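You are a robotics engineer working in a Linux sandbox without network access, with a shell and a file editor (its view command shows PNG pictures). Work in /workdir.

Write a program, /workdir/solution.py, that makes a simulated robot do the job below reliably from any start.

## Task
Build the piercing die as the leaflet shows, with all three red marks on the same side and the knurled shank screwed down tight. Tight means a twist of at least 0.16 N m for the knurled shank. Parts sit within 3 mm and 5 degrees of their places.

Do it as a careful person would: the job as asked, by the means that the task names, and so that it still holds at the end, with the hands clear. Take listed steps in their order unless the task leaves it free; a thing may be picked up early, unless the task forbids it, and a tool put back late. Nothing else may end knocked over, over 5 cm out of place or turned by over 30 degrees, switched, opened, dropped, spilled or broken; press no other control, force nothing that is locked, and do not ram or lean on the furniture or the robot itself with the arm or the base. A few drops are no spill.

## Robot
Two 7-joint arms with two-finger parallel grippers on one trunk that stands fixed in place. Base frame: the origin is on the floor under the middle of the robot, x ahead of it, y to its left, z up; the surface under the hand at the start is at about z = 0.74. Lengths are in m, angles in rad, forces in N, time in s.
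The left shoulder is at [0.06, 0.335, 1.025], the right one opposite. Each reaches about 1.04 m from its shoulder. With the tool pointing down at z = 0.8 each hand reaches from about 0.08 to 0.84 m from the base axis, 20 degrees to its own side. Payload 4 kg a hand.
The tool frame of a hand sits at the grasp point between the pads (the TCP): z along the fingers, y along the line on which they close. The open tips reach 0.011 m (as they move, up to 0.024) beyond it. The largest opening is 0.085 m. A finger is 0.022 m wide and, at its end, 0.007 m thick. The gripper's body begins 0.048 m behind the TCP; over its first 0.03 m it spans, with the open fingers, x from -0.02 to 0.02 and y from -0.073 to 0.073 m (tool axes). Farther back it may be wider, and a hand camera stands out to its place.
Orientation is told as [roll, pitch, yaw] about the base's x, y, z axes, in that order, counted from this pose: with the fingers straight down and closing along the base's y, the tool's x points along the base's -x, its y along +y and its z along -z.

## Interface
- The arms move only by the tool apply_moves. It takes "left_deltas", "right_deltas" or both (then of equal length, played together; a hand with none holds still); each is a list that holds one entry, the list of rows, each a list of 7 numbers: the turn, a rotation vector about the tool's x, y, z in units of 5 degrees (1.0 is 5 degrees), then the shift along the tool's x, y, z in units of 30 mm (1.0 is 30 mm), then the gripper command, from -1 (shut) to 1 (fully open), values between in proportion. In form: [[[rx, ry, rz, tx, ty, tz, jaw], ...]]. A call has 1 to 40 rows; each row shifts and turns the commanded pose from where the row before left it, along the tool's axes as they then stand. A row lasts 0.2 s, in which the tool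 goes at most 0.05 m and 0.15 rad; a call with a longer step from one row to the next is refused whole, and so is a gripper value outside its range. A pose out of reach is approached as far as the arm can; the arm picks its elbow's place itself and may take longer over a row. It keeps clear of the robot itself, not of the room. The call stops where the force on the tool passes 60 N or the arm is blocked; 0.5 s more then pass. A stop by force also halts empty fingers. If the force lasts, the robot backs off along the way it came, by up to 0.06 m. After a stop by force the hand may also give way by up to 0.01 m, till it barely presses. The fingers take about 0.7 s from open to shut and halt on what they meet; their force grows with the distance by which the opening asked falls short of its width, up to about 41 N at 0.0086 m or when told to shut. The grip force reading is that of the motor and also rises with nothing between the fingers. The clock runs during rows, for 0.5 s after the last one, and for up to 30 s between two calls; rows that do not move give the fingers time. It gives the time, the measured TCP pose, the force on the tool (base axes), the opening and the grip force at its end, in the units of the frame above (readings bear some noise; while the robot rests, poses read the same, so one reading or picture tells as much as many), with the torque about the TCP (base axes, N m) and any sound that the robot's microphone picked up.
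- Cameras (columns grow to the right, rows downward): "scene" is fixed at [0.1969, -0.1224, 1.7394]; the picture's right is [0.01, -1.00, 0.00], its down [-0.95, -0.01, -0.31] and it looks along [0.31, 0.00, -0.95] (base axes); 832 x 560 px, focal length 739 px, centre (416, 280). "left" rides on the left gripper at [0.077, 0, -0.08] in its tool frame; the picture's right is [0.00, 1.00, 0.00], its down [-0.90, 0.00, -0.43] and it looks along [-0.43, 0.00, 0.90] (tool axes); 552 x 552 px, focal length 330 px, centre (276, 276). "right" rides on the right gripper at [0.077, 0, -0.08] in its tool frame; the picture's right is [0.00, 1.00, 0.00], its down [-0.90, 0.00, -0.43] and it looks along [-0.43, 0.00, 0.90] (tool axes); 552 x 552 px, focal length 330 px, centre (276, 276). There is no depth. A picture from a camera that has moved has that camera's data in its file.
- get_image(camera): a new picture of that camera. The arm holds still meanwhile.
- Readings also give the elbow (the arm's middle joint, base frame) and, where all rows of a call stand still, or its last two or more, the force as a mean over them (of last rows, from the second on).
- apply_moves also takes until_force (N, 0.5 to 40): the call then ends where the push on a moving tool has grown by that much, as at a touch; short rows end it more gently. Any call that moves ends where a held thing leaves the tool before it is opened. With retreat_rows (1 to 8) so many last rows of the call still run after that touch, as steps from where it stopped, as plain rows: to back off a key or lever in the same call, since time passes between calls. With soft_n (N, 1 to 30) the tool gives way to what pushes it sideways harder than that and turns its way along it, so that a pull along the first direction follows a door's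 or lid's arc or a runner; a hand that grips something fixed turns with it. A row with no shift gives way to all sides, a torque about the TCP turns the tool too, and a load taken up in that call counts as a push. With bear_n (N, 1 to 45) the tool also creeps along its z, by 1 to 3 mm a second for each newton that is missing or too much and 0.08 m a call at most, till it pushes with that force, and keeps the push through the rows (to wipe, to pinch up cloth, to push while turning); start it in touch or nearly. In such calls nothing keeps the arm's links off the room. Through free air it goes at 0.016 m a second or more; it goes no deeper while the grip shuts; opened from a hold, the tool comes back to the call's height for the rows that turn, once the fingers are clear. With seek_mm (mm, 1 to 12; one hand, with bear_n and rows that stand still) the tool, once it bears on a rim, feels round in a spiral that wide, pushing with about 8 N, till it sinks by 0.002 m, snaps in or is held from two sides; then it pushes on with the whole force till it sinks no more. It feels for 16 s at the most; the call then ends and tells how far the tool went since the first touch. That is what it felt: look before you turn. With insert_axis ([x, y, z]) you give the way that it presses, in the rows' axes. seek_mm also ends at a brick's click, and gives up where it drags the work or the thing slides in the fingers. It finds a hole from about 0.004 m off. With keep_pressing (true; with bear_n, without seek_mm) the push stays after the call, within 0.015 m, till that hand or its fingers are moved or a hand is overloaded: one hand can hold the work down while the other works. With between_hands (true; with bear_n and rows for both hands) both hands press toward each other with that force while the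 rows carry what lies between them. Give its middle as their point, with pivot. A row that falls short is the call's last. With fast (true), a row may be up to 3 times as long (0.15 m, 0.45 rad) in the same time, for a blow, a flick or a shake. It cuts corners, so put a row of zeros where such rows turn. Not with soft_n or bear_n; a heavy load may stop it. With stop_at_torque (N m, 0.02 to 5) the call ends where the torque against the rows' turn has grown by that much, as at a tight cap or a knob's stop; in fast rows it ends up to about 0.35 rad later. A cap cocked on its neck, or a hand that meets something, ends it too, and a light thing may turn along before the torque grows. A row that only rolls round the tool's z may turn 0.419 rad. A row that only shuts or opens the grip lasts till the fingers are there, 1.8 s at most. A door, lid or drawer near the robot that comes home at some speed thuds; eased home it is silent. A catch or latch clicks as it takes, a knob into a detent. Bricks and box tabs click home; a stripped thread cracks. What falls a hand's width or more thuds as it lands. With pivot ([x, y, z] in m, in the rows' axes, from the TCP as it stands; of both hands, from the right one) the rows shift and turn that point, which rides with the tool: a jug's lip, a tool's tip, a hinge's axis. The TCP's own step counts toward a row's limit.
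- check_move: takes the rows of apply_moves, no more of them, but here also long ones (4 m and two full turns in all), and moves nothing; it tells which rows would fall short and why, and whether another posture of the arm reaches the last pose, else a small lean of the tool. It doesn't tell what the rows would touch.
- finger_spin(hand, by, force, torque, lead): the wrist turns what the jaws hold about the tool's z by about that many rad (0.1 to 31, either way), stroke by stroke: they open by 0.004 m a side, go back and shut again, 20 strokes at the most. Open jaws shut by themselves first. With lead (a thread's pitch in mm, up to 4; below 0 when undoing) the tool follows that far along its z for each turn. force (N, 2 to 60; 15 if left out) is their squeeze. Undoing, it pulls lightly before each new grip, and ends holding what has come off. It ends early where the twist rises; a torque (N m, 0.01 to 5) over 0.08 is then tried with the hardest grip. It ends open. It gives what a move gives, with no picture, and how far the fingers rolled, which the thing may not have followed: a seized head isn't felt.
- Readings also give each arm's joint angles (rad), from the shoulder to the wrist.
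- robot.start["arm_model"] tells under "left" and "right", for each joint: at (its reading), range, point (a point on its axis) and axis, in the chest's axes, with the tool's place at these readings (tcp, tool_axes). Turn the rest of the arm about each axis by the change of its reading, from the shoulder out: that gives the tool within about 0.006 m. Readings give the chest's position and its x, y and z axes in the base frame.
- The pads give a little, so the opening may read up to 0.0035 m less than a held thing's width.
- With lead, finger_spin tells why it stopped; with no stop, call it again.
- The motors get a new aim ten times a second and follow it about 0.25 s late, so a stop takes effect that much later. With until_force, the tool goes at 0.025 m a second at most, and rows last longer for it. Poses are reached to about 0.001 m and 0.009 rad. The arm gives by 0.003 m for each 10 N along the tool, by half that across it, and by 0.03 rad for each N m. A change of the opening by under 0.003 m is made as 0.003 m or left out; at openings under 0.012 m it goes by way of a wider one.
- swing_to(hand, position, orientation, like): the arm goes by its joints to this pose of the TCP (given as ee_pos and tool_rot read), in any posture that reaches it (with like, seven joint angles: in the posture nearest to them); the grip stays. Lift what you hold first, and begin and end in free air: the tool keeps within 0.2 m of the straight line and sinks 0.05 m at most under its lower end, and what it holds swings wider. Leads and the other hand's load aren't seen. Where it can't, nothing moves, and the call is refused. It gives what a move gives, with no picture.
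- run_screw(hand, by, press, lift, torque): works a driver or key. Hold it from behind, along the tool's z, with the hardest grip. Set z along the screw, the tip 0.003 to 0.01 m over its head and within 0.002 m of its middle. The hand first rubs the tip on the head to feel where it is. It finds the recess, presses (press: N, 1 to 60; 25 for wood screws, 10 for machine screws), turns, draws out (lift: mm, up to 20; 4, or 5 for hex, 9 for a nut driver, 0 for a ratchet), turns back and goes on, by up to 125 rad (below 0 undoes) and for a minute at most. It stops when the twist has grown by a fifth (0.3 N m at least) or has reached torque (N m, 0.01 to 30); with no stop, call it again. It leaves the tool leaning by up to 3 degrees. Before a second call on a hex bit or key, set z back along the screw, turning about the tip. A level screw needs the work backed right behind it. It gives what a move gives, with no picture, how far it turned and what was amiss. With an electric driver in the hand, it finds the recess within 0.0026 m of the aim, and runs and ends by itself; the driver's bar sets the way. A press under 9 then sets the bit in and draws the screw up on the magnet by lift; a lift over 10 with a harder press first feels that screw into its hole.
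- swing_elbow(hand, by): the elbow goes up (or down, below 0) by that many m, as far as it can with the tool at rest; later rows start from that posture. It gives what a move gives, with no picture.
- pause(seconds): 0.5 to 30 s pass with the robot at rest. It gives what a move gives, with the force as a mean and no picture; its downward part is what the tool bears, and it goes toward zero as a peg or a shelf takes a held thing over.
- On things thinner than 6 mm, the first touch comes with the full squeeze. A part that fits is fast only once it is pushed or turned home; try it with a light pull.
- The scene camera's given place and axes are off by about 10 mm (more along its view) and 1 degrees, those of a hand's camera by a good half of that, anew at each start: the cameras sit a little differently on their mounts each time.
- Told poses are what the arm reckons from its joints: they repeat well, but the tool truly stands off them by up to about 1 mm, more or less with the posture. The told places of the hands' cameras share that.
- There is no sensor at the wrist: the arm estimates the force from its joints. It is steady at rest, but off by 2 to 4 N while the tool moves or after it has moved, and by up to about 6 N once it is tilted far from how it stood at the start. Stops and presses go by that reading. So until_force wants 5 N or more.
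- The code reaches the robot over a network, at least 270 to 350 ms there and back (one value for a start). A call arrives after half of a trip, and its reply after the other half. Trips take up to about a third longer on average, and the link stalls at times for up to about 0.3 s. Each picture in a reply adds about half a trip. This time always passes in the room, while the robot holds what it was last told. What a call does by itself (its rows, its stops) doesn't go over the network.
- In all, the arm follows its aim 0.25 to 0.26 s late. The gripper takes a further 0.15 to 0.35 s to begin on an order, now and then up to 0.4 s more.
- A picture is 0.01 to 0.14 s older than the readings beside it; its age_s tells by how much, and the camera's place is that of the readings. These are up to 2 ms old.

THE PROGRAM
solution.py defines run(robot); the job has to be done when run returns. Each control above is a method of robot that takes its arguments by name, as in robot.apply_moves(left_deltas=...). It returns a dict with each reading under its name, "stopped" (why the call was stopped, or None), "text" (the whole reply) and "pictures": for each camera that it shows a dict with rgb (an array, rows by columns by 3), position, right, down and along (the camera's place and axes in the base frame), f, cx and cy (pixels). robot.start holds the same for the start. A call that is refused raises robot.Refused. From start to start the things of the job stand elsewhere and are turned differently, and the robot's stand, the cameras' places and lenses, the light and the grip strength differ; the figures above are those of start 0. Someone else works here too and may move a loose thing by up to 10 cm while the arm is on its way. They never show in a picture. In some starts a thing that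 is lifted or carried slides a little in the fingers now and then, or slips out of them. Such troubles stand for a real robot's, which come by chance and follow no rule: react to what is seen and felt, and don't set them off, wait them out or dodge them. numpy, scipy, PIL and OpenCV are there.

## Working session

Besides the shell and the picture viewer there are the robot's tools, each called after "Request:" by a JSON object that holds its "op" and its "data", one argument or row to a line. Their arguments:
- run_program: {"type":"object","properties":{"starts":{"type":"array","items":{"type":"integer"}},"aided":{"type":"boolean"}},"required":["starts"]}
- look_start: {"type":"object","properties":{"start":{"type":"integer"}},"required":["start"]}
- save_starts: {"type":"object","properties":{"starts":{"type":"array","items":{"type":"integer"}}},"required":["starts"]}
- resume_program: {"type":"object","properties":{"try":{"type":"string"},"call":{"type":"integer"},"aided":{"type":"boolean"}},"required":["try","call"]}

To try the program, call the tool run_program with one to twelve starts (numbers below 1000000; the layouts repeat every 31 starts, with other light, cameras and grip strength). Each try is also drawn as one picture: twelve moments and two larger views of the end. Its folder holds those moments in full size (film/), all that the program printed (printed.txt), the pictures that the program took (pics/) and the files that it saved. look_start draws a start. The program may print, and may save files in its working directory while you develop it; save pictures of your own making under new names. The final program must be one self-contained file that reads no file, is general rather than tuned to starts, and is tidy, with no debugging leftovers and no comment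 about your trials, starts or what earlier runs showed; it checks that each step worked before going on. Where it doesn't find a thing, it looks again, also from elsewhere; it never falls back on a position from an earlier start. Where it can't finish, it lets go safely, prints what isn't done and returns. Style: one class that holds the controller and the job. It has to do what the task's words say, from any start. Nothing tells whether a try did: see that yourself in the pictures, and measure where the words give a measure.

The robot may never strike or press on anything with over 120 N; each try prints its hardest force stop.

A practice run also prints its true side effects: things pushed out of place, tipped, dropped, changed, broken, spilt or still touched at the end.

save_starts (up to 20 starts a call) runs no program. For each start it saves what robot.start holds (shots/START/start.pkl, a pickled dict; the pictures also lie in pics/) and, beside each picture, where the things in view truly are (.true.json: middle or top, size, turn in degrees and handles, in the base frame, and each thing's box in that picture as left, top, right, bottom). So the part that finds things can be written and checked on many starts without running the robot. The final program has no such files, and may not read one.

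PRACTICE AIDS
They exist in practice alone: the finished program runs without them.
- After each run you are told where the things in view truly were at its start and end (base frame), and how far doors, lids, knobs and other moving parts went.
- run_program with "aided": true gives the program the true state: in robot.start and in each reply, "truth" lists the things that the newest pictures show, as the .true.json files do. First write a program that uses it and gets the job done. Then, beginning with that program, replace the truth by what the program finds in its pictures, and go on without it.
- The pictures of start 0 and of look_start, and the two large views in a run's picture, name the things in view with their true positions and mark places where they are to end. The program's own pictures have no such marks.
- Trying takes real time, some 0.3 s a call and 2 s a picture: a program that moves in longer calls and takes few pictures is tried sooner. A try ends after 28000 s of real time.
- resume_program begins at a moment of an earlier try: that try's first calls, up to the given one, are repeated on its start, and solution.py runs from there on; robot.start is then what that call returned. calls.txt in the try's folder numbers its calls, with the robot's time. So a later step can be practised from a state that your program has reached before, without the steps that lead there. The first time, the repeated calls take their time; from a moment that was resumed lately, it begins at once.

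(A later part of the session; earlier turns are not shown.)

```bash
cd /workdir; sed -n 1,500p dev/job.py
```

```text
# ---------------------------------------------------------------- arm and hand

WAY_DOWN = shifts(UP, (5, 10, 18, 30, 50, 75, 100))
SHOVE_LEANS = (0, 0.12, 0.25, 0.5, 0.8, -0.12, -0.25, -0.4)


def tool_pose(reading, hand):
    pose = shift(*np.multiply(reading[hand + "_ee_pos"], 1000))
    pose[:3, :3] = Rotation.from_euler("xyz", reading[hand + "_tool_rot"]).as_matrix()
    return pose @ turn(y=np.pi)


def tool_at(x, y, z, lean_x, lean_y, yaw):
    return shift(x, y, z) @ turn(lean_x, lean_y) @ turn(z=yaw) @ turn(y=np.pi)


def parked(hand):
    return tool_at(400, 450 * SIDES[hand], 1030, 0, 0, np.pi)


def bearing_of(hand, point):
    return posture_of(hand, tool_at(*point, 0, 0, 0)).bearing


def tool_leaning(hand, point, lean, yaw):
    """The tool at a point, leaning toward its shoulder."""
    bearing = bearing_of(hand, point)
    return tool_at(*point, lean * np.sin(bearing), -lean * np.cos(bearing), yaw)


def posture_of(hand, tools):
    """How the arm stands at one or many tool poses; roll is 0 with the camera outward."""
    axis, front = tools[..., :3, 2], tools[..., :3, 0]
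    line = tools[..., :3, 3] - WRIST_TO_TOOL * axis - np.multiply(SHOULDER, (1, SIDES[hand], 1))
    stretch = norm(line, axis=-1)
    bearing = np.arctan2(line[..., 1], line[..., 0])
    slope = np.arcsin(line[..., 2] / stretch) - np.arccos(np.clip(
        (stretch ** 2 + FOREARM ** 2 - UPPER_ARM ** 2) / (2 * stretch * FOREARM), -1, 1))
    outward = axis[..., 0] * np.cos(bearing) + axis[..., 1] * np.sin(bearing)
    bend = np.arccos(np.clip(outward * np.cos(slope) + axis[..., 2] * np.sin(slope), -1, 1))
    level = front[..., :2] + axis[..., :2] * front[..., 2:] / (1 + 1e-9 - axis[..., 2:])
    roll = wrapped(np.arctan2(level[..., 1], level[..., 0]) - bearing)
    return Record(stretch=stretch, bearing=bearing, bend=bend, roll=roll,
                  lean=np.arccos(np.clip(-axis[..., 2], -1, 1)))


def effort(hand, tools):
    """How awkward tool poses are for the arm; infinite where they are out of its reach."""
    arm = posture_of(hand, tools)
    across = -SIDES[hand] * tools[..., 1, 3]
    cost = (arm.lean * (1.7 + arm.lean) + 0.04 * arm.roll ** 2 + np.maximum(arm.stretch - 675, 0) / 80
            + np.maximum(across, 0) / 600 + 2 * np.maximum(0.4 - arm.bend, 0))
    possible = ((arm.stretch > 280) & (arm.stretch < 720) & (arm.bend > 0.15) & (arm.bend < 1.9)
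                & (abs(arm.roll) < 2.4) & (arm.lean < 1.1) & (across < 240))
    return np.where(possible, cost, np.inf)


def tools_between(hand, start, goal, step, angle):
    """Poses from start to goal that keep the wrist's roll within its range."""
    ends = []
    for tool in (start, goal):
        arm = posture_of(hand, tool)
        lean = np.cross(tool[:3, 2], UP)[:2] / np.sinc(arm.lean / np.pi)
        ends.append(np.r_[tool[:3, 3], lean, arm.bearing + arm.roll + np.pi])
    way = ends[1] - ends[0]
    count = 2 + int(max(norm(way[:3]) / step, norm(way[3:]) / angle))
    return np.array([tool_at(*values) for values in np.linspace(*ends, count)])


def rows_along(hand, start, tools, opening, step=None):
    """Rows through tool poses: one for each, or short ones that slow down on a stretched arm."""
    rows = []
    for tool in tools:
        way, twist = tool[:3, 3] - start[:3, 3], rotation_of(inverse(start) @ tool)
        ease = np.clip((770 - posture_of(hand, tool).stretch) / 140, 0.35, 1)
        count = 1 + int(max(norm(way) / min(step, 30 * ease), norm(twist) / 0.145 / ease)) if step else 1
        for _ in range(count):
            row = np.r_[twist / np.radians(5), way @ start[:3, :3] / 30] / count
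            rows.append(row.tolist() + [2 * opening / OPEN - 1])
            start = shift(*way / count) @ start @ turn(*twist / count)
    return rows


def tip_length(opening):
    """How far the finger tips reach beyond the tool's point."""
    return np.sqrt(57.2 ** 2 - (opening / 2 - 5.4) ** 2) - 32.8


def finger_blinds(tool, opening):
    """Boxes round fingers and palm, for what they hide from the hand's camera."""
    tip, half = tip_length(opening), opening / 2
    boxes = [(12.5, half - 1.2, half + 15, tip - 40, tip + 1.5), (20, half, half + 36, -60, tip - 38),
             (33, -1, 45, -100, -50)]
    return [Record(shape=shape([(x, (outer - inner) / 2, back, front)], BLACK),
                   pose=tool @ shift(y=side * (inner + outer) / 2))
            for x, inner, outer, back, front in boxes for side in (-1, 1)]


def hand_balls(opening):
    """Fingers, gripper, camera and wrist as rows of centre and radius in the tool frame."""
    tip, half = tip_length(opening), opening / 2
    balls = [(x, half + y, tip - back, 0) for back in (0, 6, 14, 24, 34)
             for x in (-11, -5, 0, 5, 11) for y in ((0, 7, 13) if back else (0, 7))]
    balls += [(x, half + 17, tip - 44, 14) for x in (-6, 6)]
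    balls += [(0, 12, -66, 20), (0, 35, -66, 20), (0, 55, -56, 20), (55, 25, -172, 28)]
    balls += [(x, -y, z, radius) for x, y, z, radius in balls]
    balls += [(77, 0, -84, 22), (60, 0, -120, 25), (-55, 0, -130, 28), (0, 0, -110, 42)]
    return np.array(balls + [(0, 0, z, 50) for z in (-160, -220, -290)], float)


def gaps(tools, balls, scene):
    """The room that the balls have at each tool pose (columns) to the table and each thing."""
    points = balls[:, :3] @ tools[:, :3, :3].transpose(0, 2, 1) + tools[:, None, :3, 3]
    distances = [points[..., 2] - TABLE] + [
        distance_to(item, points.reshape(-1, 3)).reshape(len(tools), -1) for item in scene]
    return (np.array(distances) - balls[:, 3]).min(2)


def roomiest(tools, costs, limit, openings, scene):
    """Of the tool poses that the hand can come down to, the one of least cost: (cost, pose)."""
    balls = np.vstack([hand_balls(opening) for opening in openings])
    usable = (costs < limit) & (gaps(tools, balls, [])[0] > 0.5)
    if usable.any():
        tools, room = tools[usable], gaps(tools[usable], balls, scene)
        costs = np.where(room.min(0) > 0.5, costs[usable] + 0.06 * np.maximum(6 - room, 0).sum(0), np.inf)
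        for index in np.argsort(costs)[:np.sum(costs < limit)]:
            if gaps(WAY_DOWN @ tools[index], balls, scene).min() > 0.5:
                return costs[index], tools[index]
    return np.inf, None


def grips_of(kind):
    """The ways to hold a part, each with the tool's pose in the part's frame."""
    form, overlap = SHAPES[kind], SHAPES[kind].overlap
    a, b, bottom, top = form.solids[-1]
    sides = [0] if form.round else [0, 1, 2, 3] if a == b else [1, 3]
    pitches = [-15, -5, 5, 15] + list(range(-170, 181, 10))
    skews = [0, 7, -7, 14, -14, 20, -20, 25, -25] if b > a else [0]
    offsets = [0, -4, 4, -8, 8] if form.round else [0, -10, 10]
    heights = [top - overlap / 2] + [0.6 * top] * (top > 100)
    by_ends = [(0, 0, np.pi / 2, top / 2)] * (form.round and top < 65)
    axis = np.outer(np.arange(bottom, top) + 0.5, UP)
    for side, pitch, skew, height in [*itertools.product(sides, pitches, np.radians(skews), heights), *by_ends]:
        width = 2 * a * np.cos(skew) + top * abs(np.sin(skew))
        tip = tip_length(width)
        aimed = (shift(z=height) @ turn(z=side * np.pi / 2) @ turn(x=skew)
                 @ turn(y=np.pi + np.radians(pitch)))
        for offset, short in itertools.product(offsets, (0, 2.5, 5, 8, 11)):
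            tool = aimed @ shift(offset, 0, overlap / 2 - short - tip)
            x, _, z = apply(inverse(tool), axis).T
            contact = np.sum((abs(x) < 11) & (z < tip) & (z > tip - 36))
            if contact < (14 if skew and b else min(5, overlap - 1)):
                continue
            cost = (2 * max(0, 1 - contact / min(overlap, len(axis))) + 0.04 * (abs(offset) + short)
                    + (1 + abs(skew)) * bool(skew) + bool(offset and b) + 0.3 * (height != heights[0]))
            for room, extra in ((20, 0), (10, 0.3)):
                yield Record(tool=tool, width=width, least=min(width, 2 * a) - 4,
                             opening=width + room, cost=cost + extra)


def slides(item, scene, radius):
    """The short slides over the table that leave a thing clear of others and near its home."""
    ways = np.array([shift(*way) for way in grid_around((0, 0), radius, radius / 5) if norm(way) <= radius])
    room, length = gaps(ways, surface_balls(item), scene)[1:].min(0), norm(ways[:, :2, 3], axis=1)
    near = norm((ways @ item.pose - item.home)[:, :2, 3], axis=1) < 44
    return ways[(length == 0) | near & (room > min(8, room[length.argmin()]))]


def looks_down(tool, point):
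    """Whether the hand's camera sees a place steeply enough to tell how far off it is."""
    return unit(apply(tool, CAMERA) - point)[2] > 0.6


def escapes(part, scene):
    """The slides that take a part toward open ground, best first."""
    if part.kind == "upper die shoe":  # it pushes its light rest along
        scene = [item for item in scene if "rest" not in item.kind]
    body, lengths, found = surface_balls(part), np.arange(0, 150, 5), []
    for heading in np.arange(72) * np.pi / 36:
        way = turn(z=heading)[:3, 0]
        room = gaps(shifts(way, lengths), body, scene)[1:].min(0)
        cost = (0.1 * lengths - np.minimum(room, 30) + 5 * way @ part.pose[:3, 2]
                + 0.15 * norm(middle(part) + np.outer(lengths, way) - EASY_PLACE, axis=1))
        useless = (lengths < 25) | (room < min(room[0] + 8, 20)) & (cost > cost[0] - 3)
        cost[useless | (np.minimum.accumulate(room) < min(room[0], 0) - 1)] = np.inf
        if cost.min() < np.inf:
            found.append((cost.min(), way * lengths[cost.argmin()]))
    return [slide for _, slide in sorted(found, key=first)]


def retreats(item, part, scene):
    """The slides square to its sides that take a thing clearly farther from a part, best first."""
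    ways = slides(item, without(scene, part), 32)
    gain = gaps(inverse(ways), surface_balls(part), [item])[1] - distance_to(item, surface(part)).min()
    x, y, _ = abs(ways[:, :3, 3] @ item.pose[:3, :3]).T
    gain = np.where(np.minimum(x, y) < 0.36 * np.maximum(x, y), gain - 0.4 * np.hypot(x, y), 0)
    return [ways[index, :3, 3] for index in np.argsort(-gain)[:3] if gain[index] > 3]


def shoves(item, slide, scene, load):
    """Ways to push a thing and its load along with shut fingers, best first: (hand, start, end)."""
    balls, way, steps = hand_balls(0), unit(slide), np.arange(0, 150, 5)
    across, top = np.cross(UP, way) * max(1, item.shape.size / 35), surface(item)[:, 2].max()
    options = []
    for hand, lean, twist, aside, depth in itertools.product(
            SIDES, SHOVE_LEANS, np.arange(4) * np.pi / 2, (0, 5, -5, 9, -9, 12, -12), (11, 7)):
        tip = np.r_[middle(item)[:2], top - depth] + aside * across
        tool = tool_leaning(hand, tip, lean, np.arctan2(way[1], way[0]) + twist) @ shift(z=-tip_length(0))
        cost = effort(hand, shifts(way, (-item.shape.size / 2, norm(slide))) @ tool).max()
        options.append((cost + 0.1 * (abs(aside) - depth), hand, tool))
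    for cost, hand, tool in sorted(options, key=first):
        if cost == np.inf:
            break
        backward = shifts(-way, steps) @ tool
        for index in np.flatnonzero(gaps(backward, balls, [item])[1] < 1.5)[-1:]:
            for run_up in (7, 4):
                start = shift(*-run_up * way) @ backward[index]
                path = shifts(way, np.linspace(0, norm(slide) + run_up, 25)) @ start
                if (gaps(WAY_DOWN @ start, balls, scene + load + [item]).min() > 0.5
                        and gaps(path, balls, scene).min() > 0.5):
                    yield hand, start, path[-1]
                    break


def seat_pose(seat):
    return seat.carrier.pose @ seat.at


def is_in(part, seat):
    """Whether a part is somewhere on its guided way down into a seat."""
    for pose in inverse(seat_pose(seat)) @ like_poses(part.kind, part.pose, 1):
        angle = tilt_of(pose) if part.shape.round else norm(rotation_of(pose))
        if norm(pose[:2, 3]) < 3 and -3 < pose[2, 3] < max(seat.depth - 3, 2) and angle < 0.08:
            return True
    return False


# ---------------------------------------------------------------- the job

class Failure(Exception):
    """The job cannot be finished."""


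class Setback(Failure):
    """A step did not work out; it may be tried again."""


class DieBuilder:
    """Controls the arms, of which one works while the other is parked, and builds the die."""

    def __init__(self, robot):
        self.robot = robot
        self.reading = robot.start
        self.aims = {hand: tool_pose(robot.start, hand) for hand in SIDES}
        self.mounts = {camera: np.eye(4) for camera in (*SIDES, "scene")}
        self.hand = "right"
        self.opening = OPEN
        self.held = None
        self.base = thing("lower die shoe", np.eye(4))
        self.scene = [self.base]
        self.built = [self.base]
        self.rest = None
        self.bad_picks, self.mishaps = [], []
        self.chance = np.random.default_rng(0)

    # ------------------------------------------------------------ moving

    @property
    def tool(self):
        return tool_pose(self.reading, self.hand)

    @property
    def aim(self):
        return self.aims[self.hand]

    @property
    def width(self):
        return 1000 * self.reading[self.hand + "_width"]

    @property
    def joints(self):
        return self.reading[self.hand + "_joint angles"]

    def move(self, tools, step=30.0, **guard):
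        """Go through tool poses on straight lines; False if something stopped the hand."""
        rows = rows_along(self.hand, self.aim, tools, self.opening, step)
        for begin in range(0, len(rows), 40):
            deltas = {self.hand + "_deltas": [rows[begin:begin + 40]]}
            self.reading = self.robot.apply_moves(**deltas, **guard)
            if self.reading["stopped"]:
                break
        error = inverse(tools[-1]) @ self.tool
        if self.reading["stopped"] or norm(error[:3, 3]) > (8 if guard else 3):
            self.aims[self.hand] = self.tool
        else:
            gain = 0 if guard else 0.35
            self.aims[self.hand] = tools[-1] @ nudge(gain * np.r_[error[:3, 3], rotation_of(error)])
        if self.held:
            self.check_grip()
        return not self.reading["stopped"]

    def check_grip(self):
        part = self.held.part
        self.put(part, self.tool @ self.held.pose)
        part.last_held = part.pose.copy()
        if self.width > self.held.least and "left the tool" not in str(self.reading["stopped"]):
            return
        self.held = None
        self.bad_picks.clear()
        part.pose[2, 3] += TABLE + 40 - middle(part)[2]
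        self.mishaps.append(middle(part))
        for item in without(self.scene, *self.built):
            item.doubted |= item.kind in STEPS and norm(middle(item) - middle(part)) < 100
        raise Setback(f"the {part.kind} slipped out of the fingers")

    def rise(self, height, step=15.0, **guard):
        return self.move([shift(z=height) @ self.aim], step, **guard)

    def set_fingers(self, opening):
        self.opening = float(min(opening, OPEN))
        row = [0.0] * 6 + [2 * self.opening / OPEN - 1]
        self.reading = self.robot.apply_moves(**{self.hand + "_deltas": [[row]]})

    def obstacles(self):
        return self.others(self.held.part) if self.held else self.scene

    def lifts_to_clear(self, tools, opening):
        """How far each pose must be raised for the hand and its load to be in free air."""
        balls = np.vstack([hand_balls(opening), hand_balls(self.width)])
        if self.held:
            balls = np.vstack([balls, surface_balls(thing(self.held.part.kind, self.held.pose))])
        lifts, low = np.zeros(len(tools)), np.ones(len(tools), bool)
        while low.any():
            room = gaps(tools[low] + np.multiply.outer(lifts[low], shift(z=1) - np.eye(4)),
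                        balls, self.obstacles())
            room[0] -= 25 if self.held else 50
            missing = 20 - room.min(0)
            lifts[low] += np.where(missing > 0, missing + 2, 0)
            low[low] = missing > 0
        return lifts

    def travel(self, goal, opening=OPEN):
        """Go to a tool pose over everything that stands on the table."""
        opening = self.opening if self.held else min(opening, OPEN)
        tools = tools_between(self.hand, self.aim, goal, 28, 0.13)
        heights = tools[:, 2, 3] + self.lifts_to_clear(tools, opening)
        heights = np.max([np.pad(heights, 1, "edge")[k:k + len(tools)] for k in range(3)], axis=0)
        tools[:, 2, 3] = np.minimum(np.maximum.accumulate(heights),
                                    np.maximum.accumulate(heights[::-1])[::-1])
        if opening != self.opening and tools[0, 2, 3] > self.aim[2, 3] + 10:
            self.move(tools[:1])
        self.opening = opening
        if not self.move([*tools, goal]):
            raise Setback("the arm was stopped on its way")
        for _ in range(2):
            if is_near(self.tool, goal, 2.5, 0.03):
                return
            self.move([goal], step=10)
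        if not is_near(self.tool, goal, 4, 0.05):
            raise Setback("the arm did not reach its pose")

    def in_reach(self, hand, goals):
        """Ask the robot whether an arm can go through these poses once the other is parked."""
        ends = [self.aims[hand], *goals]
        tools = np.vstack([tools_between(hand, *leg, 150, 0.6)[1:] for leg in zip(ends, goals)])
        rows = rows_along(hand, ends[0], tools, OPEN)
        answer = self.robot.check_move(**{hand + "_deltas": [rows[:40]]})["text"]
        return "short" not in answer or (hand != self.hand and "other arm" in answer)

    def unfold(self):
        """Swing the arm into its elbow-up posture at the parking place."""
        side = SIDES[self.hand]
        with suppress(self.robot.Refused):
            self.reading = self.robot.swing_to(
                hand=self.hand, position=(parked(self.hand)[:3, 3] / 1000).tolist(),
                orientation=[0, 0, np.pi], like=[0.3 * side, 0.15, 0, 1.85, 0, 1.15, 0.3])
            self.aims[self.hand] = self.tool

    def is_contorted(self):
        _, _, upper_arm_roll, _, forearm_roll, wrist_bend, _ = self.joints
        return wrist_bend < 0.1 or max(abs(upper_arm_roll), abs(forearm_roll)) > 1.15

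    def park(self):
        with suppress(Setback):
            self.travel(parked(self.hand))
        if not is_near(self.tool, parked(self.hand), 60, np.inf):
            raise Setback("the arm cannot be parked")
        if self.is_contorted():
            self.unfold()

    def use(self, hand):
        """Get an arm ready to work: empty, in a good posture and with the other one parked."""
        if self.held:
            self.lay_aside()
        if hand != self.hand or self.is_contorted():
            self.park()
            self.hand = hand

    # ------------------------------------------------------------ seeing

    def look(self, camera=None):
        blinds = [] if camera else finger_blinds(self.tool, self.width)
        camera = camera or self.hand
        picture = self.robot.get_image(camera=camera)["pictures"][camera]
        return make_view(picture, self.mounts[camera], blinds)

    def look_at(self, point, roll=0.0, distance=120.0, aside=(0, 0), hand=None):
        """Point a hand at a place from the given distance and take a picture."""
        options = []
        for side, lean, twist in itertools.product([hand] if hand else SIDES, np.arange(0, 1, 0.07),
                                                   (0, np.copysign(1.2, roll))):
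            tool = tool_leaning(side, point, lean, bearing_of(side, point) + roll + twist + np.pi)
            tool = tool @ inverse(shift(*aside, distance))
            tool = shift(z=self.lifts_to_clear(tool[None], OPEN)[0]) @ tool
            screens = [item for item in self.scene if distance_to(item, [point])[0] > 5]
            hidden = not in_sight(np.array([point]), apply(tool, CAMERA), screens)[0]
            cost = effort(side, tool) + 0.4 * (side != self.hand) + 0.6 * abs(twist) + 2 * hidden
            options.append((cost, side, tool))
        cost, side, tool = min(options, key=first)
        if np.isinf(cost):
            raise Setback("no hand can look at the place")
        self.use(side)
        self.travel(tool)
        return self.look()

    def survey(self, near):
        """Pictures of the least seen parts of the table round a place, with the areas to search."""
        grid = np.pad(grid_around((630, 0), 640, 16), [(0, 0), (0, 1)], constant_values=TABLE + 6)
        grid = grid[abs(grid[:, 0] - 630) < 320]
        grid = grid[in_sight(grid, EASY_PLACE + 5000 * UP, self.scene)]
        grid = grid[np.min([distance_to(item, grid) for item in self.scene], axis=0) > 8]
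        chance = np.exp(-norm((grid - near)[:, :2], axis=1) / 120)
        for roll in (0.3, -0.3, 1.1, -1.1) * 8:
            place = grid[chance.argmax()]
            distance = norm(grid - place, axis=1)
            chance[distance < 40] *= 0.3
            with suppress(Setback):
                view = self.look_at(place, roll, 190)
                seen = in_picture(view, grid) & in_sight(grid, view.pose[:3, 3], self.scene + view.blinds)
                chance[seen & (distance < 200)] *= 0.1
                yield view, place, 220

    def family(self, item):
        """A thing and all that it carries."""
        return [item] + [member for other in self.scene if other.carrier is item
                         for member in self.family(other)]

    def others(self, item):
        return without(self.scene, *self.family(item))

    def put(self, item, pose):
        """Move a thing with all that it carries; what is built moves as one body."""
        motion = pose @ inverse(item.pose)
        for member in self.built if any(item is part for part in self.built) else self.family(item):
            member.pose = motion @ member.pose

    def hits(self, views, item, centre, radius):
        """Poses at which the pictures show a thing near a place, with their quality."""
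        return search(views, self.family(item), self.others(item), centre, radius)

    def spot(self, views, item, centre, radius, least=0.7):
        """Search pictures for a thing and move it to where it shows: how well it does, or 0."""
        for quality, pose in self.hits(views, item, centre, radius)[:1]:
            if quality > least:
                if item.shape.mark:
                    pose = turned_to_mark(views, item, pose, self.others(item))
                self.put(item, pose)
                return quality
        return 0.0

    def track(self, views, item, least=0.68):
        """Correct the pose of a thing that should be about where it was; False if it is not."""
        before, fits = item.pose, []
        spin = 0 if item.shape.round and abs(before[2, 2]) > 0.999 else 0.04
        for play, reaches, doubt in ((3, (6, 4, 2.5, 1.5), 0), (5, (12, 8, 5, 2.5, 1.5), 0.08)):
            quality = refine(views, [item], self.scene, (play, play, 0, 0, 0, spin), reaches=reaches)
            fits.append((quality - doubt, item.pose))
            item.pose = before
            if quality > max(least, 0.68):
                break
        quality, pose = max(fits, key=first)
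        if quality > least:
            self.put(item, pose)
        return quality > least

    def study(self, item, radius):
        """Look for a thing near its supposed place from two sides: (quality, pose, pictures)."""
        centre, supposed = middle(item), item.pose
        distance = 50 + 0.8 * max(item.shape.size, radius)
        try:
            views = [self.look_at(centre, roll, distance) for roll in (-0.7, 0.7)]
        except Setback:
            return 0.0, supposed, []
        taken = [middle(other) for other in of_kind(item.kind, self.others(item))]
        for pose in [supposed] * bool(item.carrier or item is self.base) + item.likely:
            self.put(item, pose)
            if all(norm(middle(item) - place) > 10 for place in taken) and self.track(views, item, 0.85):
                return 1.0, item.pose, views
```

```bash
cd /workdir; sed -n 500,1013p dev/job.py; cat dev/debug.py
```

```text
                return 1.0, item.pose, views
        self.put(item, supposed)
        item.carrier = None
        return self.spot(views, item, centre, radius, 0.55), item.pose, views

    def locate(self, item):
        """Find a thing, looking from ever more places; returns the pictures that show it.

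        A faint sighting is believed once other places have shown nothing better.
        """
        survey, tried, least = self.survey(middle(item)), [], 0.7
        best = self.study(item, 120)
        while best[0] <= least:
            view, *area = next(survey, [None])
            if not view:
                raise Failure(f"the {item.kind} is nowhere to be seen")
            for quality, pose in self.hits([view], item, *area)[:4]:
                place = middle(thing(item.kind, pose))
                if quality > 0.58 and best[0] <= 0.7 and all(
                        norm(place - other) > 25 or quality > before + 0.1 for before, other in tried):
                    tried.append((quality, place))
                    self.put(item, pose)
                    best = max(best, self.study(item, 50), key=first)
            least *= 0.965
        self.put(item, best[1])
        return best[2]

    def clear_doubts(self):
        views = []
        for item in self.scene:
            if item.doubted and not (item.carrier and any(self.track([view], item, 0.85) for view in views)):
                views = self.locate(item)
                if self.rest and norm(middle(self.rest) - middle(item)) < 150:
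                    self.spot(views, self.rest, middle(self.rest), 100)
            item.doubted = False

    def calibrate(self, hand):
        """Find how the hand's camera sits, from pictures of the lower shoe and its mark."""
        sightings = []
        for roll, distance, aside in CALIBRATION_VIEWS:
            with suppress(Setback):
                view = self.look_at(middle(self.base), roll * SIDES[hand], distance, aside, hand)
                if self.spot([view], self.base, middle(self.base), 120):
                    sightings.append((view, thing(self.base.kind, self.base.pose)))
        if len(sightings) < 3 or max(mark_share(*sighting, []) for sighting in sightings) < 0.5:
            return False
        fit = fit_mount(sightings, without(self.scene, self.base))
        if fit.misfit > 1.2:
            return False
        self.mounts[hand], self.base.pose = fit.mount, fit.pose
        return True

    def take_stock(self):
        """Find the kit and the leaflet, and calibrate both hand cameras."""
        centre, overview = np.array([560, 0, TABLE]), self.look("scene")
        leaflet = find_leaflet(overview)
        loose = [thing(kind, shift(*centre[:2])) for kind in (
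            "pillar board", "upper die shoe", "punch board", "knurled shank")]
        self.scene += loose + [part for item in loose for part in kit_on(item)] + [leaflet] * bool(leaflet)
        missing = [self.base] + loose
        for view, *area in itertools.chain([(overview, centre, 640)], self.survey(centre)):
            missing = [item for item in missing if not self.spot([view], item, *area)]
            if not missing:
                break
        else:
            raise Failure(f"the {missing[0].kind} is nowhere to be seen")
        rough = [middle(item) for item in loose]
        for hand in ("right", "left"):
            views = self.survey(middle(self.base))
            while not self.calibrate(hand):
                if not any(self.spot([view], self.base, *area) for view, *area in views):
                    raise Failure("the lower die shoe is nowhere to be seen")
        for item in loose:
            self.locate(item)
            if item.kind == "upper die shoe" and abs(item.pose[2, 3] - TABLE - REST_HEIGHT) < 3:
                self.rest = thing("shoe rest", item.pose @ shift(z=-REST_HEIGHT))
                self.scene += [self.rest] + kit_on(self.rest)
        if leaflet:
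            errors = np.subtract([middle(item) for item in loose], rough)
            self.put(leaflet, shift(*np.median(errors, axis=0)[:2]) @ leaflet.pose)
        for item in self.scene:
            item.home = item.pose

    # ------------------------------------------------------------ handling

    def plan(self, part, goal, hover):
        """The best hand and grip to take a part and lower it to a pose, or None."""
        grips = list(grips_of(part.kind))
        in_part = np.array([grip.tool for grip in grips])[:, None]
        ends = [like_poses(part.kind, pose) @ in_part for pose in (part.pose, goal)]
        nearby = [[item for item in self.others(part)
                   if distance_to(item, [pose[:3, 3]])[0] < 260] for pose in (part.pose, goal)]
        lifts = shift(z=HOVER), shift(z=hover)
        options = []
        for hand in SIDES:
            efforts = [np.maximum(effort(hand, tools), effort(hand, lift @ tools))
                       for tools, lift in zip(ends, lifts)]
            for bad in self.bad_picks:
                efforts[0] += 2.0 * (norm((ends[0] - bad)[..., :3, :3], axis=(-1, -2)) < 0.5)
            for grip, *per_end in zip(grips, *efforts, *ends):
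                cost = grip.cost + 0.1 * (hand != self.hand)
                options.append((cost + per_end[0].min() + per_end[1].min(), cost, hand, grip, per_end))
        best = Record(cost=np.inf)
        for bound, cost, hand, grip, per_end in sorted(options, key=first):
            if bound >= best.cost:
                break
            if gaps(grip.tool[None], hand_balls(grip.width + 3), [thing(part.kind, np.eye(4))])[1] < 0.5:
                continue
            pick_costs, place_costs, picks, places = per_end
            extra, pick = roomiest(picks, pick_costs, best.cost - cost - place_costs.min(),
                                   (grip.width, grip.opening), nearby[0])
            if pick is None or gaps(WAY_DOWN @ pick, hand_balls(grip.opening), [part])[1].min() < 0.5:
                continue
            more, place = roomiest(places, place_costs, best.cost - cost - extra,
                                   (grip.width, grip.width + 8), nearby[1])
            if place is not None and self.in_reach(hand, [lifts[0] @ pick, pick, lifts[1] @ place, place]):
                best = Record(cost=cost + extra + more, hand=hand, grip=grip, pick=pick, place=place)
        return best if best.cost < np.inf else None

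    def take(self, part, plan):
        """Grip a part as planned, after a last look at it."""
        self.bad_picks.append(plan.pick)
        self.use(plan.hand)
        self.travel(shift(z=HOVER) @ plan.pick, plan.grip.opening)
        planned, part.doubted = part.pose, True
        if not self.track([self.look()], part, 0.68 if part.carrier else 0.5):
            self.bad_picks.pop()
            if part.carrier:
                part.carrier.doubted = True
            raise Setback(f"the {part.kind} is not where it was")
        pick = part.pose @ inverse(planned) @ plan.pick
        if not self.move([shift(z=25) @ pick, pick], step=5, until_force=10):
            self.rise(HOVER)
            raise Setback(f"the fingers met something at the {part.kind}")
        self.set_fingers(0)
        if not plan.grip.least < self.width < plan.grip.width + 3:
            self.set_fingers(plan.grip.opening)
            raise Setback(f"the fingers missed the {part.kind}")
        error = inverse(self.tool) @ pick
        pose = nudge([error[0, 3], 0, error[2, 3], 0, rotation_of(error)[1], 0])
        self.held = Record(part=part, pose=pose @ inverse(plan.grip.tool), least=plan.grip.least)
        part.carrier = None
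        part.likely.append(part.pose)
        self.rise(25, step=8)

    def let_go(self):
        self.held = None
        self.set_fingers(self.width + 8)
        self.rise(HOVER)

    def set_down(self, tool):
        """Lower the held part onto the table at a tool pose, and let go."""
        self.travel(shift(z=20) @ tool)
        self.move([shift(z=-2) @ tool], step=3, until_force=6)
        self.let_go()

    def free_place(self, part):
        """A place on the table with room round it and in easy reach."""
        grid = grid_around(EASY_PLACE, 440, 20)
        grid = np.c_[grid, np.full(len(grid), TABLE)][abs(grid[:, 0] - EASY_PLACE[0]) < 150]
        room = np.min([distance_to(item, grid) for item in self.others(part)], axis=0)
        cost = (4 * np.maximum(part.shape.size + 70 - room, 0) + 0.5 * norm(grid - middle(part), axis=1)
                + 0.4 * norm(grid - EASY_PLACE, axis=1) + 30 * self.chance.random(len(grid)))
        return grid[cost.argmin()]

    def lay_aside(self):
        """Put the held part down as it is."""
        part = self.held.part
        foot = np.r_[middle(part)[:2], surface(part)[:, 2].min()]
        self.set_down(shift(*self.free_place(part) - foot) @ self.tool)

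    def shove(self, item, slide):
        """Push a thing along with shut fingers; False if they have no room for that."""
        ways = shoves(item, slide, self.others(item), self.family(item)[1:])
        for hand, start, end in itertools.islice(ways, 3):
            if self.in_reach(hand, [shift(z=HOVER) @ start, start, end]):
                self.use(hand)
                self.travel(shift(z=HOVER) @ start, 0.0)
                if self.move([start], step=5, until_force=10):
                    item.doubted = True
                    self.move([end], step=4, until_force=15 if item.shape.round else 35)
                    self.put(item, shift(*slide) @ item.pose)
                    self.move([shift(*-6 * unit(slide)) @ self.aim], step=4)
                self.rise(HOVER)
                return True
        return False

    def draw(self, board, slide):
        """Press on a board with shut fingers and draw it along; False if they have no room."""
        spots = np.pad(grid_around((0, 0), 40, 10), [(0, 0), (0, 1)])
        top, options = apply(board.pose, UP * (board.shape.height + 8)), []
        for hand in SIDES:
            tools = np.array([tool_leaning(hand, top + spot, lean, yaw) @ shift(z=-tip_length(0))
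                              for spot in spots for lean in (0, 0.25, 0.5)
                              for yaw in np.arange(8) * np.pi / 4])
            costs = effort(hand, tools) + effort(hand, shift(*slide) @ tools)
            costs += 0.05 * np.repeat(norm(spots, axis=1), 24)
            options.append((*roomiest(tools, costs, np.inf, [0.0], self.scene), hand))
        _, tool, hand = min(options, key=first)
        if tool is None:
            return False
        self.use(hand)
        self.travel(shift(z=20) @ tool, 0.0)
        self.rise(-35, step=4, until_force=6)
        board.doubted, pressing = True, shift(z=-2) @ self.aim
        self.move([pressing, shift(*slide) @ pressing], step=2, until_force=30)
        self.put(board, shift(*slide) @ board.pose)
        self.rise(HOVER)
        return True

    def frees(self, item, slide, part):
        """Whether the fingers could take a part once a thing beside it is slid away."""
        pose = item.pose
        self.put(item, shift(*slide) @ pose)
        plan = self.plan(part, part.pose, 0)
        self.put(item, pose)
        return plan is not None

    def set_free(self, part):
        """Make room for the fingers by sliding the part, or a thing beside it, a little."""
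        part.doubted, part.carrier = True, None
        self.bad_picks.clear()
        self.mishaps.append(middle(part))
        moves = [(1, part, slide) for slide in escapes(part, self.others(part))]
        for item in self.scene:
            beside = (distance_to(item, surface(part)).min() < 30
                      and surface(part)[:, 2].min() < TABLE + item.shape.height - 3)
            if beside and (item.kind in KITS or item is self.base):
                moves += [(0 if self.frees(item, slide, part) else self.chance.uniform(0.9, 2), item, slide)
                          for slide in retreats(item, part, self.others(item))]
        for _, item, slide in sorted(moves, key=first):
            if self.shove(item, slide) or item.kind in KITS and self.draw(item, slide):
                return
        raise Setback(f"the fingers have no room at the {part.kind}")

    def turn_over(self, part):
        """Lay a part that no grip brings to its seat in a free place, as upright as can be."""
        place = self.free_place(part)
        poses = resting_poses(part.kind) if self.plan(part, part.pose, 0) else []
        for pose, yaw in itertools.product(poses, (0, 0.9, -0.9, 1.8, -1.8, 3.1)):
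            if part.shape.round and abs(pose[2, 2]) > 0.999 and (yaw or part.shape.solids[0][0] < 5):
                continue
            if plan := self.plan(part, shift(*place) @ turn(z=yaw + np.pi * part.shape.round) @ pose, 20):
                self.take(part, plan)
                self.set_down(plan.place)
                self.bad_picks.clear()
                return
        self.set_free(part)

    def measure_held(self, view, knocked):
        """Correct the pose of the part in the fingers; it seldom swings far unless knocked."""
        part, expected = self.held.part, self.held.part.pose
        frame = self.tool @ shift(z=tip_length(self.width) - part.shape.overlap / 2)
        refine([view], [part], self.scene, (0.3, 0.3, 0.3, 0.002, 0.004, 0.002), frame, (2, 1.5))
        if support(view, [part], self.scene) < 0.9:
            still = evidence(view, part, self.scene)
            twist = 0.005 if part.shape.round else 0.04
            fits = [(1.3 * max(still, 0) + 30, expected)]
            for sag, swing in itertools.product((-3, 0, 3, 6, 10), (0, -0.1, 0.1, -0.25, 0.25, -0.5, 0.5)):
                part.pose = shift(z=-sag) @ frame @ turn(y=swing) @ inverse(frame) @ expected
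                refine([view], [part], self.scene, (0.5, 0.3, 2, twist, 0.06, twist), frame)
                doubt = tilt_of(inverse(expected) @ part.pose) * (2 if knocked else 8)
                fits.append((max(evidence(view, part, self.scene), 0) / (1 + doubt), part.pose))
            expected = max(fits, key=first)[1]
        part.pose, self.held.pose = expected, inverse(self.tool) @ expected

    def tool_for(self, goal):
        """The nearest tool pose that brings the held part to the goal."""
        part = self.held.part
        if part.shape.round:
            goal = min(like_poses(part.kind, goal, 1), key=lambda pose: tilt_of(inverse(pose) @ part.pose))
            goal = goal @ turn(z=yaw_of(inverse(goal) @ part.pose))
        return goal @ inverse(self.held.pose)

    # ------------------------------------------------------------ assembling

    def sight_die(self, view, carrier):
        """Correct the poses of the die and of its part that takes the next one."""
        if not looks_down(self.tool, apply(carrier.pose, UP * carrier.shape.height)):
            return True
        seen = self.track([view], self.base)
        return (carrier is not self.base and self.track([view], carrier, 0.8 if seen else 0.65)) or seen

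    def line_up(self, seat, knocked):
< truncated lines 285-324 >
...      self.put(self.base, shift(*(self.tool - before)[:2, 3]) @ self.base.pose)

    def standing_proud(self, view, part, seat, heights):
        """How far the part stands above its seat, or None if it is not in it."""
        fits, supposed = [], part.pose
        play = 0.3 if part.shape.round else 1.5
        for height in heights:
            part.pose = seat_pose(seat) @ shift(z=height)
            quality = refine([view], [part], self.scene, (play, play, 0.7, 0, 0, 0.02 * play),
                             reaches=(6, 4, 2.5, 1.5)[part.shape.round:])
            if quality > 0.75 and norm((part.pose - seat_pose(seat))[:2, 3]) < 1.5 + play:
                as_expected = height == heights[0] == 0
                fits.append((quality + 0.06 * as_expected, part.pose))
                if quality > 0.9 and as_expected:
                    break
        part.pose = max(fits, key=first)[1] if fits else supposed
        return (part.pose - seat_pose(seat))[2, 3] if fits else None

    def press(self, part):
        """Push a part that stands proud down with the finger tips."""
        opening = 23.0 if STEPS[part.kind].on == "guide pillar" else 0.0
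        over, options = middle(part) + UP * (part.shape.height / 2 + 8), []
        for hand, lean in itertools.product(SIDES, (0, 0.1, 0.2)):
            tips = tool_leaning(hand, over, lean, bearing_of(hand, over) + np.pi)
            tool = tips @ shift(z=-tip_length(opening))
            options.append((effort(hand, tool) + 0.3 * (hand != self.hand), hand, tool))
        _, hand, tool = min(options, key=first)
        self.use(hand)
        self.travel(tool, opening)
        self.rise(-STEPS[part.kind].depth - 15, step=3, until_force=25)
        self.rise(HOVER)

    def settle(self, part, seat):
        """See that a part is home and the right way round, pressing it down if need be."""
        for _ in range(4):
            view = self.look()
            self.sight_die(view, seat.carrier)
            proud = self.standing_proud(view, part, seat, range(0, seat.depth + 1, 2))
            if proud is None:
                self.look_at(middle(part), self.chance.uniform(-1.5, 1.5), 90, hand=self.hand)
            elif proud > 1.8:
                self.press(part)
            else:
                part.pose = shift(z=-proud) @ part.pose
                if part.shape.mark:
                    part.pose = turned_to_mark([view], part, part.pose, self.others(part))
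                return is_in(part, seat)
        return False

    def pass_holes(self, goal, seat):
        """Carry a small part round the open pillar holes, out of which no finger could get it."""
        tools = tools_between(self.hand, self.aim, goal, 5, 0.05)
        path = (inverse(self.base.pose) @ tools @ self.held.pose)[:, :2, 3]
        for hole in PILLAR_PLACES:
            nearest = norm(path - hole, axis=1).argmin()
            if norm(path[nearest] - hole) < 30:
                aside = np.copysign(36, path[nearest, 0] + seat.at[0, 3]) - path[nearest, 0]
                via = shift(*aside * self.base.pose[:3, 0]) @ tools[nearest]
                self.travel(shift(z=self.lifts_to_clear(via[None], self.width)[0]) @ via)

    def bring(self, part, seat):
        """Try once to get a part into a seat; False if it only came a step nearer."""
        if is_in(part, seat) and self.settle(part, seat):
            return True
        if len(self.bad_picks) > 3 and not is_in(part, seat):
            self.set_free(part)
            return False
        for drop in seat.drops:
            hover = seat.depth + 12 - drop
            if plan := self.plan(part, shift(z=drop) @ seat_pose(seat), hover):
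                break
        else:
            self.turn_over(part)
            return False
        place = inverse(seat_pose(seat)) @ plan.place
        if seat.hidden or not looks_down(plan.place, plan.place[:3, 3]):
            view = self.look_at(apply(seat_pose(seat), UP * seat.depth), 0, 70, hand=plan.hand)
            if not self.sight_die(view, seat.carrier):
                self.base.doubted = True
                raise Setback("the die is not where it was")
        self.take(part, plan)
        if part.kind == "die insert":
            self.pass_holes(shift(z=hover) @ plan.place, seat)
        self.travel(shift(z=hover) @ seat_pose(seat) @ place)
        self.insert(seat, drop)
        if part.kind == "die block":
            self.draw_closer()
        self.let_go()
        if not self.settle(part, seat):
            raise Setback(f"the {part.kind} is not in its seat")
        return True

    def tighten(self, shank, seat):
        """Screw the shank down until it is seen to be home and the twist has risen to the torque."""
        def grip(above=0.0):
            height = shank.shape.height - shank.shape.overlap + tip_length(28) + above
            return tool_at(*apply(shank.pose, UP * height), 0, 0, np.pi)

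        self.use(min(SIDES, key=lambda hand: posture_of(hand, grip()).stretch))
        tight = False
        for _ in range(6):
            self.travel(grip(30), 45)
            view = self.look()
            self.sight_die(view, seat.carrier)
            proud = self.standing_proud(view, shank, seat, range(-THREAD_LENGTH, 1, 2))
            if proud is None:
                raise Setback("the knurled shank is not in its thread")
            if tight and proud < -THREAD_LENGTH / 2:
                return
            if not self.move([grip()], step=5, until_force=10):
                raise Setback("the fingers met something at the knurled shank")
            self.reading = self.robot.finger_spin(hand=self.hand, by=31, force=15, torque=TORQUE,
                                                  lead=THREAD_PITCH)
            tight = "torque asked for" in str(self.reading["stopped"])
            self.aims[self.hand] = self.tool
            self.rise(30)
            wound = SIDES[self.hand] * self.joints[6]
            self.move([self.aim @ turn(z=-wound * share) for share in (0.5, 1)])
        raise Failure("the knurled shank does not come tight")

    def install(self, part, seats):
        """Get a part into the nearest of the free seats, starting over where that fails."""
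        self.bad_picks.clear()
        part.likely = [seat_pose(seat) for seat in seats]
        part.likely += [item.home for item in of_kind(part.kind, self.built)]
        for _ in range(ATTEMPTS):
            try:
                self.use(self.hand)
                self.clear_doubts()
                seat = min(seats, key=lambda seat: norm((seat_pose(seat) - part.pose)[:2, 3]))
                if self.bring(part, seat):
                    if part.kind == "knurled shank":
                        self.tighten(part, seat)
                    if part.kind == "upper die shoe":  # the bushes will centre it
                        part.pose = seat_pose(seat)
                    part.carrier, part.doubted = seat.carrier, False
                    self.built.append(part)
                    return seat
            except Setback as setback:
                print(f"Trying again: {setback}.")
        raise Failure(f"the {part.kind} could not be fitted")

    def put_back(self, item):
        """Return a thing that a falling part may have knocked out of its place."""
        home = item.home
        for _ in range(5):
            with suppress(Setback):
                self.use(self.hand)
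                self.locate(item)
                if abs(wrapped(yaw_of(item.pose) - yaw_of(home))) > np.pi / 2:
                    home = home @ turn(z=np.pi)
                if is_near(item.pose, home, 35, 0.35):
                    return
                goal = shift(*15 * unit(EASY_PLACE - home[:3, 3])) @ home
                if plan := self.plan(item, goal, 20):
                    self.take(item, plan)
                    self.set_down(plan.place)
                else:
                    self.draw(item, (goal - item.pose)[:3, 3] * (1, 1, 0))
        raise Failure(f"the {item.kind} could not be put back")

    def build(self):
        for self.hand in SIDES:
            self.unfold()
            self.park()
        self.take_stock()
        for kind, step in STEPS.items():
            seats = [Record(carrier=carrier, at=shift(x, y, step.foot),
                            hidden=kind == "upper die shoe", **vars(step))
                     for carrier in of_kind(step.on, self.built) for x, y in step.places]
            for part in of_kind(kind, self.scene):
                seats = without(seats, self.install(part, seats))
        if self.rest and any(norm(place - self.rest.home[:3, 3]) < 200 for place in self.mishaps):
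            self.put_back(self.rest)

    def run(self):
        try:
            self.build()
            print("The die is built and the shank is tight.")
        except (Failure, self.robot.Refused) as failure:
            left = [item.kind for item in without(self.scene, *self.built) if item.kind in STEPS]
            left = left if len(self.built) > 1 else STEPS
            print(f"Giving up: {failure}. Not fitted: {', '.join(left) or 'nothing'}.")
        with suppress(Failure, self.robot.Refused):
            if self.held:
                self.lay_aside()
            self.park()


def run(robot):
    DieBuilder(robot).run()


# ======================= DEV ONLY =======================
import pickle as _pk, time as _tm, copy as _cp, traceback as _tb, builtins as _bi
_LOG = []
_DROPS = {}
def _main(j): j.run()
def _log(*a):
    _LOG.append(' '.join(str(x) for x in a))
    with open('log.txt', 'a') as f: f.write(_LOG[-1] + '\n')
def print(*a):
    _log('PRINT', *a)
    if 'Trying' not in a[0]: _bi.print(a[0][:150])
def _ps(it):
    return '%s t%.1f y%.1f' % (np.round(middle(it), 1), np.degrees(tilt_of(it.pose)), np.degrees(yaw_of(it.pose)))
class _Robot:
    def __init__(s, r): s.r = r; s.start = r.start; s.Refused = r.Refused; s.n = 0; s.trace = []; s.truth = []; s.job = None; s.busy = False; s.rng = np.random.default_rng(sum(int(p["rgb"].sum()) for p in r.start["pictures"].values())); s.keep('start', {}, r.start)
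    def keep(s, name, kw, r):
        q = dict(r); q['pictures'] = {k: {a: b for a, b in p.items() if a != 'rgb'} for k, p in r.get('pictures', {}).items()}
        st = None
        if name == 'get_image':
            st = _cp.deepcopy({k: v for k, v in vars(s.job).items() if k != 'robot'})
        s.trace.append((name, kw, q, st))
    def __getattr__(s, name):
        def call(**kw):
            j = s.job
            if _DROPS and name == 'apply_moves' and j.held and len(kw) == 1 and not s.busy and j.held.part.kind in _DROPS:
                (key, (rows,)), = kw.items(); p = j.held.part
                if len(rows) > 7 and getattr(p, 'dropped', 0) < _DROPS[p.kind]:
                    p.dropped = getattr(p, 'dropped', 0) + 1; k = int(s.rng.integers(1, len(rows))); s.busy = True
                    _log('DROP', p.kind, k, len(rows)); jaw = 2 * min(j.width + 14, OPEN) / OPEN - 1
                    call(**{key: [rows[:max(k - 2, 0)] + [r[:6] + [jaw] for r in rows[max(k - 2, 0):k + 1]][:3] + [[0.] * 6 + [jaw]] * min(3, 39 - k)]})
                    r = dict(call(**{key: [[[0.] * 6 + [-1.]]]})); r['stopped'] = 'dropped'; s.busy = False
                    return r
            try: r = getattr(s.r, name)(**kw)
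            except s.Refused as e:
                _log('   REFUSED', name, e); s.trace.append((name, kw, str(e), None)); raise
            s.n += 1; s.keep(name, kw, r)
            if name == 'get_image':
                s.truth = r.get('truth') or []; _log('   pic', s.n, kw['camera'], 'trace', len(s.trace) - 1)
            elif name == 'check_move':
                if 'short' in r['text']: _log('   check', r['text'][:200])
            elif r['stopped'] or name != 'apply_moves' or 'until_force' in kw or 'sound' in r['text']:
                h = s.job.hand
                ex = [l[:160] for l in r['text'].split('\n') if not l.startswith(('left', 'right', 'chest', 't:'))]
                _log('   #%d t%.0f' % (s.n, r['t']), name, {k: v for k, v in kw.items() if 'delta' not in k}, h, r[h + '_ee_pos'], 'F', r[h + '_wrist_force'], 'w', r[h + '_width'], ex or '')
            return r
        return call
def _near(job, it):
    T = [t for t in job.robot.truth if t['name'] == it.kind]
    if not T: return ''
    t = min(T, key=lambda t: norm(np.multiply(t['centre'], 1e3) - middle(it)))
    return 'ERR %s t%s y%s' % (np.round(middle(it) - np.multiply(t['centre'], 1e3), 1), t['tilt'], t['yaw'] + 90)
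_Q = []
_refine, _search, _fit_mount = refine, search, fit_mount
def refine(*a, **k):
    q = _refine(*a, **k); _Q.append(round(float(q), 2)); return q
def search(*a, **k):
    n = len(_Q); r = _search(*a, **k); del _Q[n:]; _Q.append(round(float(r[0][0]), 2) if r else 0); return r
def fit_mount(*a, **k):
    r = _fit_mount(*a, **k); _log('  mount', np.round(r.mount[:3, 3], 1), np.round(rotation_of(r.mount) * 1e3, 1), np.round(r.pose[:3, 3], 1), '%.4f misfit %.2f' % (yaw_of(r.pose), r.misfit)); return r
def _wrap(name, fmt):
    f = getattr(DieBuilder, name, None)
    if f is None: return
    def g(s, *a, **k):
        n = len(_Q); t = _tm.process_time(); old = s.held and s.held.pose
        r = f(s, *a, **k)
        q = _Q[n:]
        _log(' ', name, fmt(s, a, r, old), 'q', q if len(q) < 4 else [q[0], 'max', max(q), len(q)], '%.1fs' % (_tm.process_time() - t)); return r
    setattr(DieBuilder, name, g)
def _d(p): return '%s %s' % (np.round(p[:3, 3], 1), np.round(np.degrees(rotation_of(p)), 1))
_wrap('spot', lambda s, a, r, o: '%s %s %s %s' % (a[1].kind, r, _ps(a[1]), _near(s, a[1])))
_wrap('track', lambda s, a, r, o: '%s %s %s %s' % (a[1].kind, r, _ps(a[1]), _near(s, a[1])))
_wrap('measure_held', lambda s, a, r, o: '%s foot moved %s turned %s %s' % (r, np.round((s.held.pose - o)[:3, 3], 1), np.round(np.degrees(rotation_of(s.held.pose @ inverse(o))), 1), _near(s, s.held.part)))
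_wrap('standing_proud', lambda s, a, r, o: '%s %s off %s %s' % (a[1].kind, r if r is None else round(r, 1), _d(inverse(a[2].carrier.pose @ a[2].at) @ a[1].pose), _near(s, a[1])))
def _pl(s, a, r, o):
    if not r: return '%s None' % a[0].kind
    f = lambda t: 'lean %.0f roll %.1f str %.0f bend %.1f' % (lambda p: (np.degrees(p.lean), p.roll, p.stretch, p.bend))(posture_of(r.hand, t))
    return '== %s t%.0f %s cost %.2f grip %.2f w%.0f/%.0f | %s | %s' % (a[0].kind, s.reading['t'], r.hand, r.cost, r.grip.cost, r.grip.width, r.grip.opening, f(r.pick), f(r.place))
_wrap('plan', _pl)
_shove = DieBuilder.shove
def _sh(s, p, w):
    a = _ps(p); r = _shove(s, p, w)
    if r: _log('SHOVE', p.kind, a, np.round(w))
    return r
DieBuilder.shove = _sh
def run(robot):
    r = _Robot(robot); r.job = DieBuilder(r)
    try: _main(r.job)
    except Exception:
        _log(_tb.format_exc()); _bi.print(_tb.format_exc()[-200:])
    _log('END t', r.job.reading['t'], 'cpu %.0f' % _tm.process_time())
    _pk.dump(r.trace, open('trace.pkl', 'wb'))
```

```bash
cd /workdir; sed -n 780,826p dev/job.py; awk 'length>105 {print FILENAME": "FNR": "length}' dev/vision.py dev/job.py; python -m pyflakes dev/sol.py 2>&1 | head; cat dev/ed.py; cat dev/ev.sh
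```

```text
        seen = self.track([view], self.base)
        return (carrier is not self.base and self.track([view], carrier, 0.8 if seen else 0.65)) or seen

    def line_up(self, seat, knocked):
        """Bring the held part squarely over its seat, by pictures that show both."""
        for _ in range(4):
            view = self.look()
            self.measure_held(view, knocked)
            if not seat.hidden and not self.sight_die(view, seat.carrier):
                if not self.spot([view], self.base, middle(self.base), 120):
                    self.base.doubted = True
                    raise Setback("the die is not where it was")
            goal = shift(z=seat.depth + 12) @ self.tool_for(seat_pose(seat))
            if is_near(self.tool, goal, 6, 0.05):
                return
            self.travel(goal)
        raise Setback(f"the {self.held.part.kind} cannot be lined up with its seat")

    def insert(self, seat, planned_drop):
        """Lower the held part into its seat, lifting and looking again where it catches."""
        drops = np.minimum(planned_drop + np.arange(5), max(planned_drop, seat.depth - 3))
        for count, (x, y) in enumerate(POKES):
            self.line_up(seat, knocked=count > 0)
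            home = shift(x, y) @ self.tool_for(seat_pose(seat))
            room = gaps(shifts(UP, drops) @ home, hand_balls(self.width), self.obstacles())
            drop = drops[np.argmax(room.min(0) > 0)]
            self.move([shift(z=seat.depth + 5) @ home, shift(z=drop - 2) @ home], 4, until_force=8)
            if (self.tool - home)[2, 3] > drop + 1.5:
                self.move([shift(z=drop - 5) @ home], 3, until_force=20)
            if (self.tool - home)[2, 3] < max(drop + 1.5, seat.depth - 8, 2.5):
                return
            self.move([shift(z=seat.depth + 12) @ home], step=8)
        raise Setback(f"the {self.held.part.kind} does not go into its seat")

    def draw_closer(self):
        """Slide the lower shoe by the seated block if the arm could not screw in the shank there."""
        ways = slides(self.base, without(self.obstacles(), self.base), 35)
        spin = ways @ tool_at(*apply(self.base.pose, UP * 165), 0, 0, 0)
        stretch = np.min([posture_of(hand, spin).stretch for hand in SIDES], axis=0)
        way = ways[np.argmin(np.maximum(stretch, 698) + 0.3 * norm(ways[:, :2, 3], axis=1))]
        if way[:2, 3].any():
            before = self.tool
            self.move([way @ shift(z=1) @ self.aim], step=3, until_force=30)
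            self.put(self.base, shift(*(self.tool - before)[:2, 3]) @ self.base.pose)

    def standing_proud(self, view, part, seat, heights):
        """How far the part stands above its seat, or None if it is not in it."""
dev/vision.py: 537: 107
dev/vision.py: 558: 107
dev/vision.py: 625: 106
dev/vision.py: 627: 107
dev/vision.py: 642: 108
dev/vision.py: 651: 107
dev/vision.py: 704: 109
dev/vision.py: 725: 107
dev/job.py: 127: 106
dev/job.py: 145: 112
dev/job.py: 165: 108
dev/job.py: 210: 106
dev/job.py: 441: 106
dev/job.py: 530: 109
dev/job.py: 558: 107
dev/job.py: 615: 107
dev/job.py: 728: 108
dev/job.py: 742: 106
dev/job.py: 758: 107
dev/job.py: 770: 107
python3.13: No module named pyflakes
def sub(f,*pairs):
    s=open('dev/'+f+'.py').read()
    for a,b in zip(pairs[::2],pairs[1::2]):
        assert s.count(a)==1,(s.count(a),a)
        s=s.replace(a,b)
    open('dev/'+f+'.py','w').write(s)
def between(f,a,b,new):
    s=open('dev/'+f+'.py').read(); assert s.count(a)==1,(s.count(a),a); i=s.index(a); j=s.index(b,i+1)
    open('dev/'+f+'.py','w').write(s[:i]+new+s[j:])
#!/bin/sh
for d in runs/$1*; do echo "== $d"; grep -E '^(DROP|SHOVE|PRINT|END|Traceback)' $d/log.txt | sed 's/PRINT Trying again: the //; s/ out of the fingers//; s/ die shoe//; s/guide //; s/piercing //; s/knurled //; s/die //; s/  */ /g' | cut -c1-70 | awk '/^DROP/{d=$0; next} {if(d){print d; d=""} else print}' | uniq -c | sed 's/^ *1 //; s/^ *//' | tr '\n' '|' | cut -c1-${W:-900}; echo; done; date
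```

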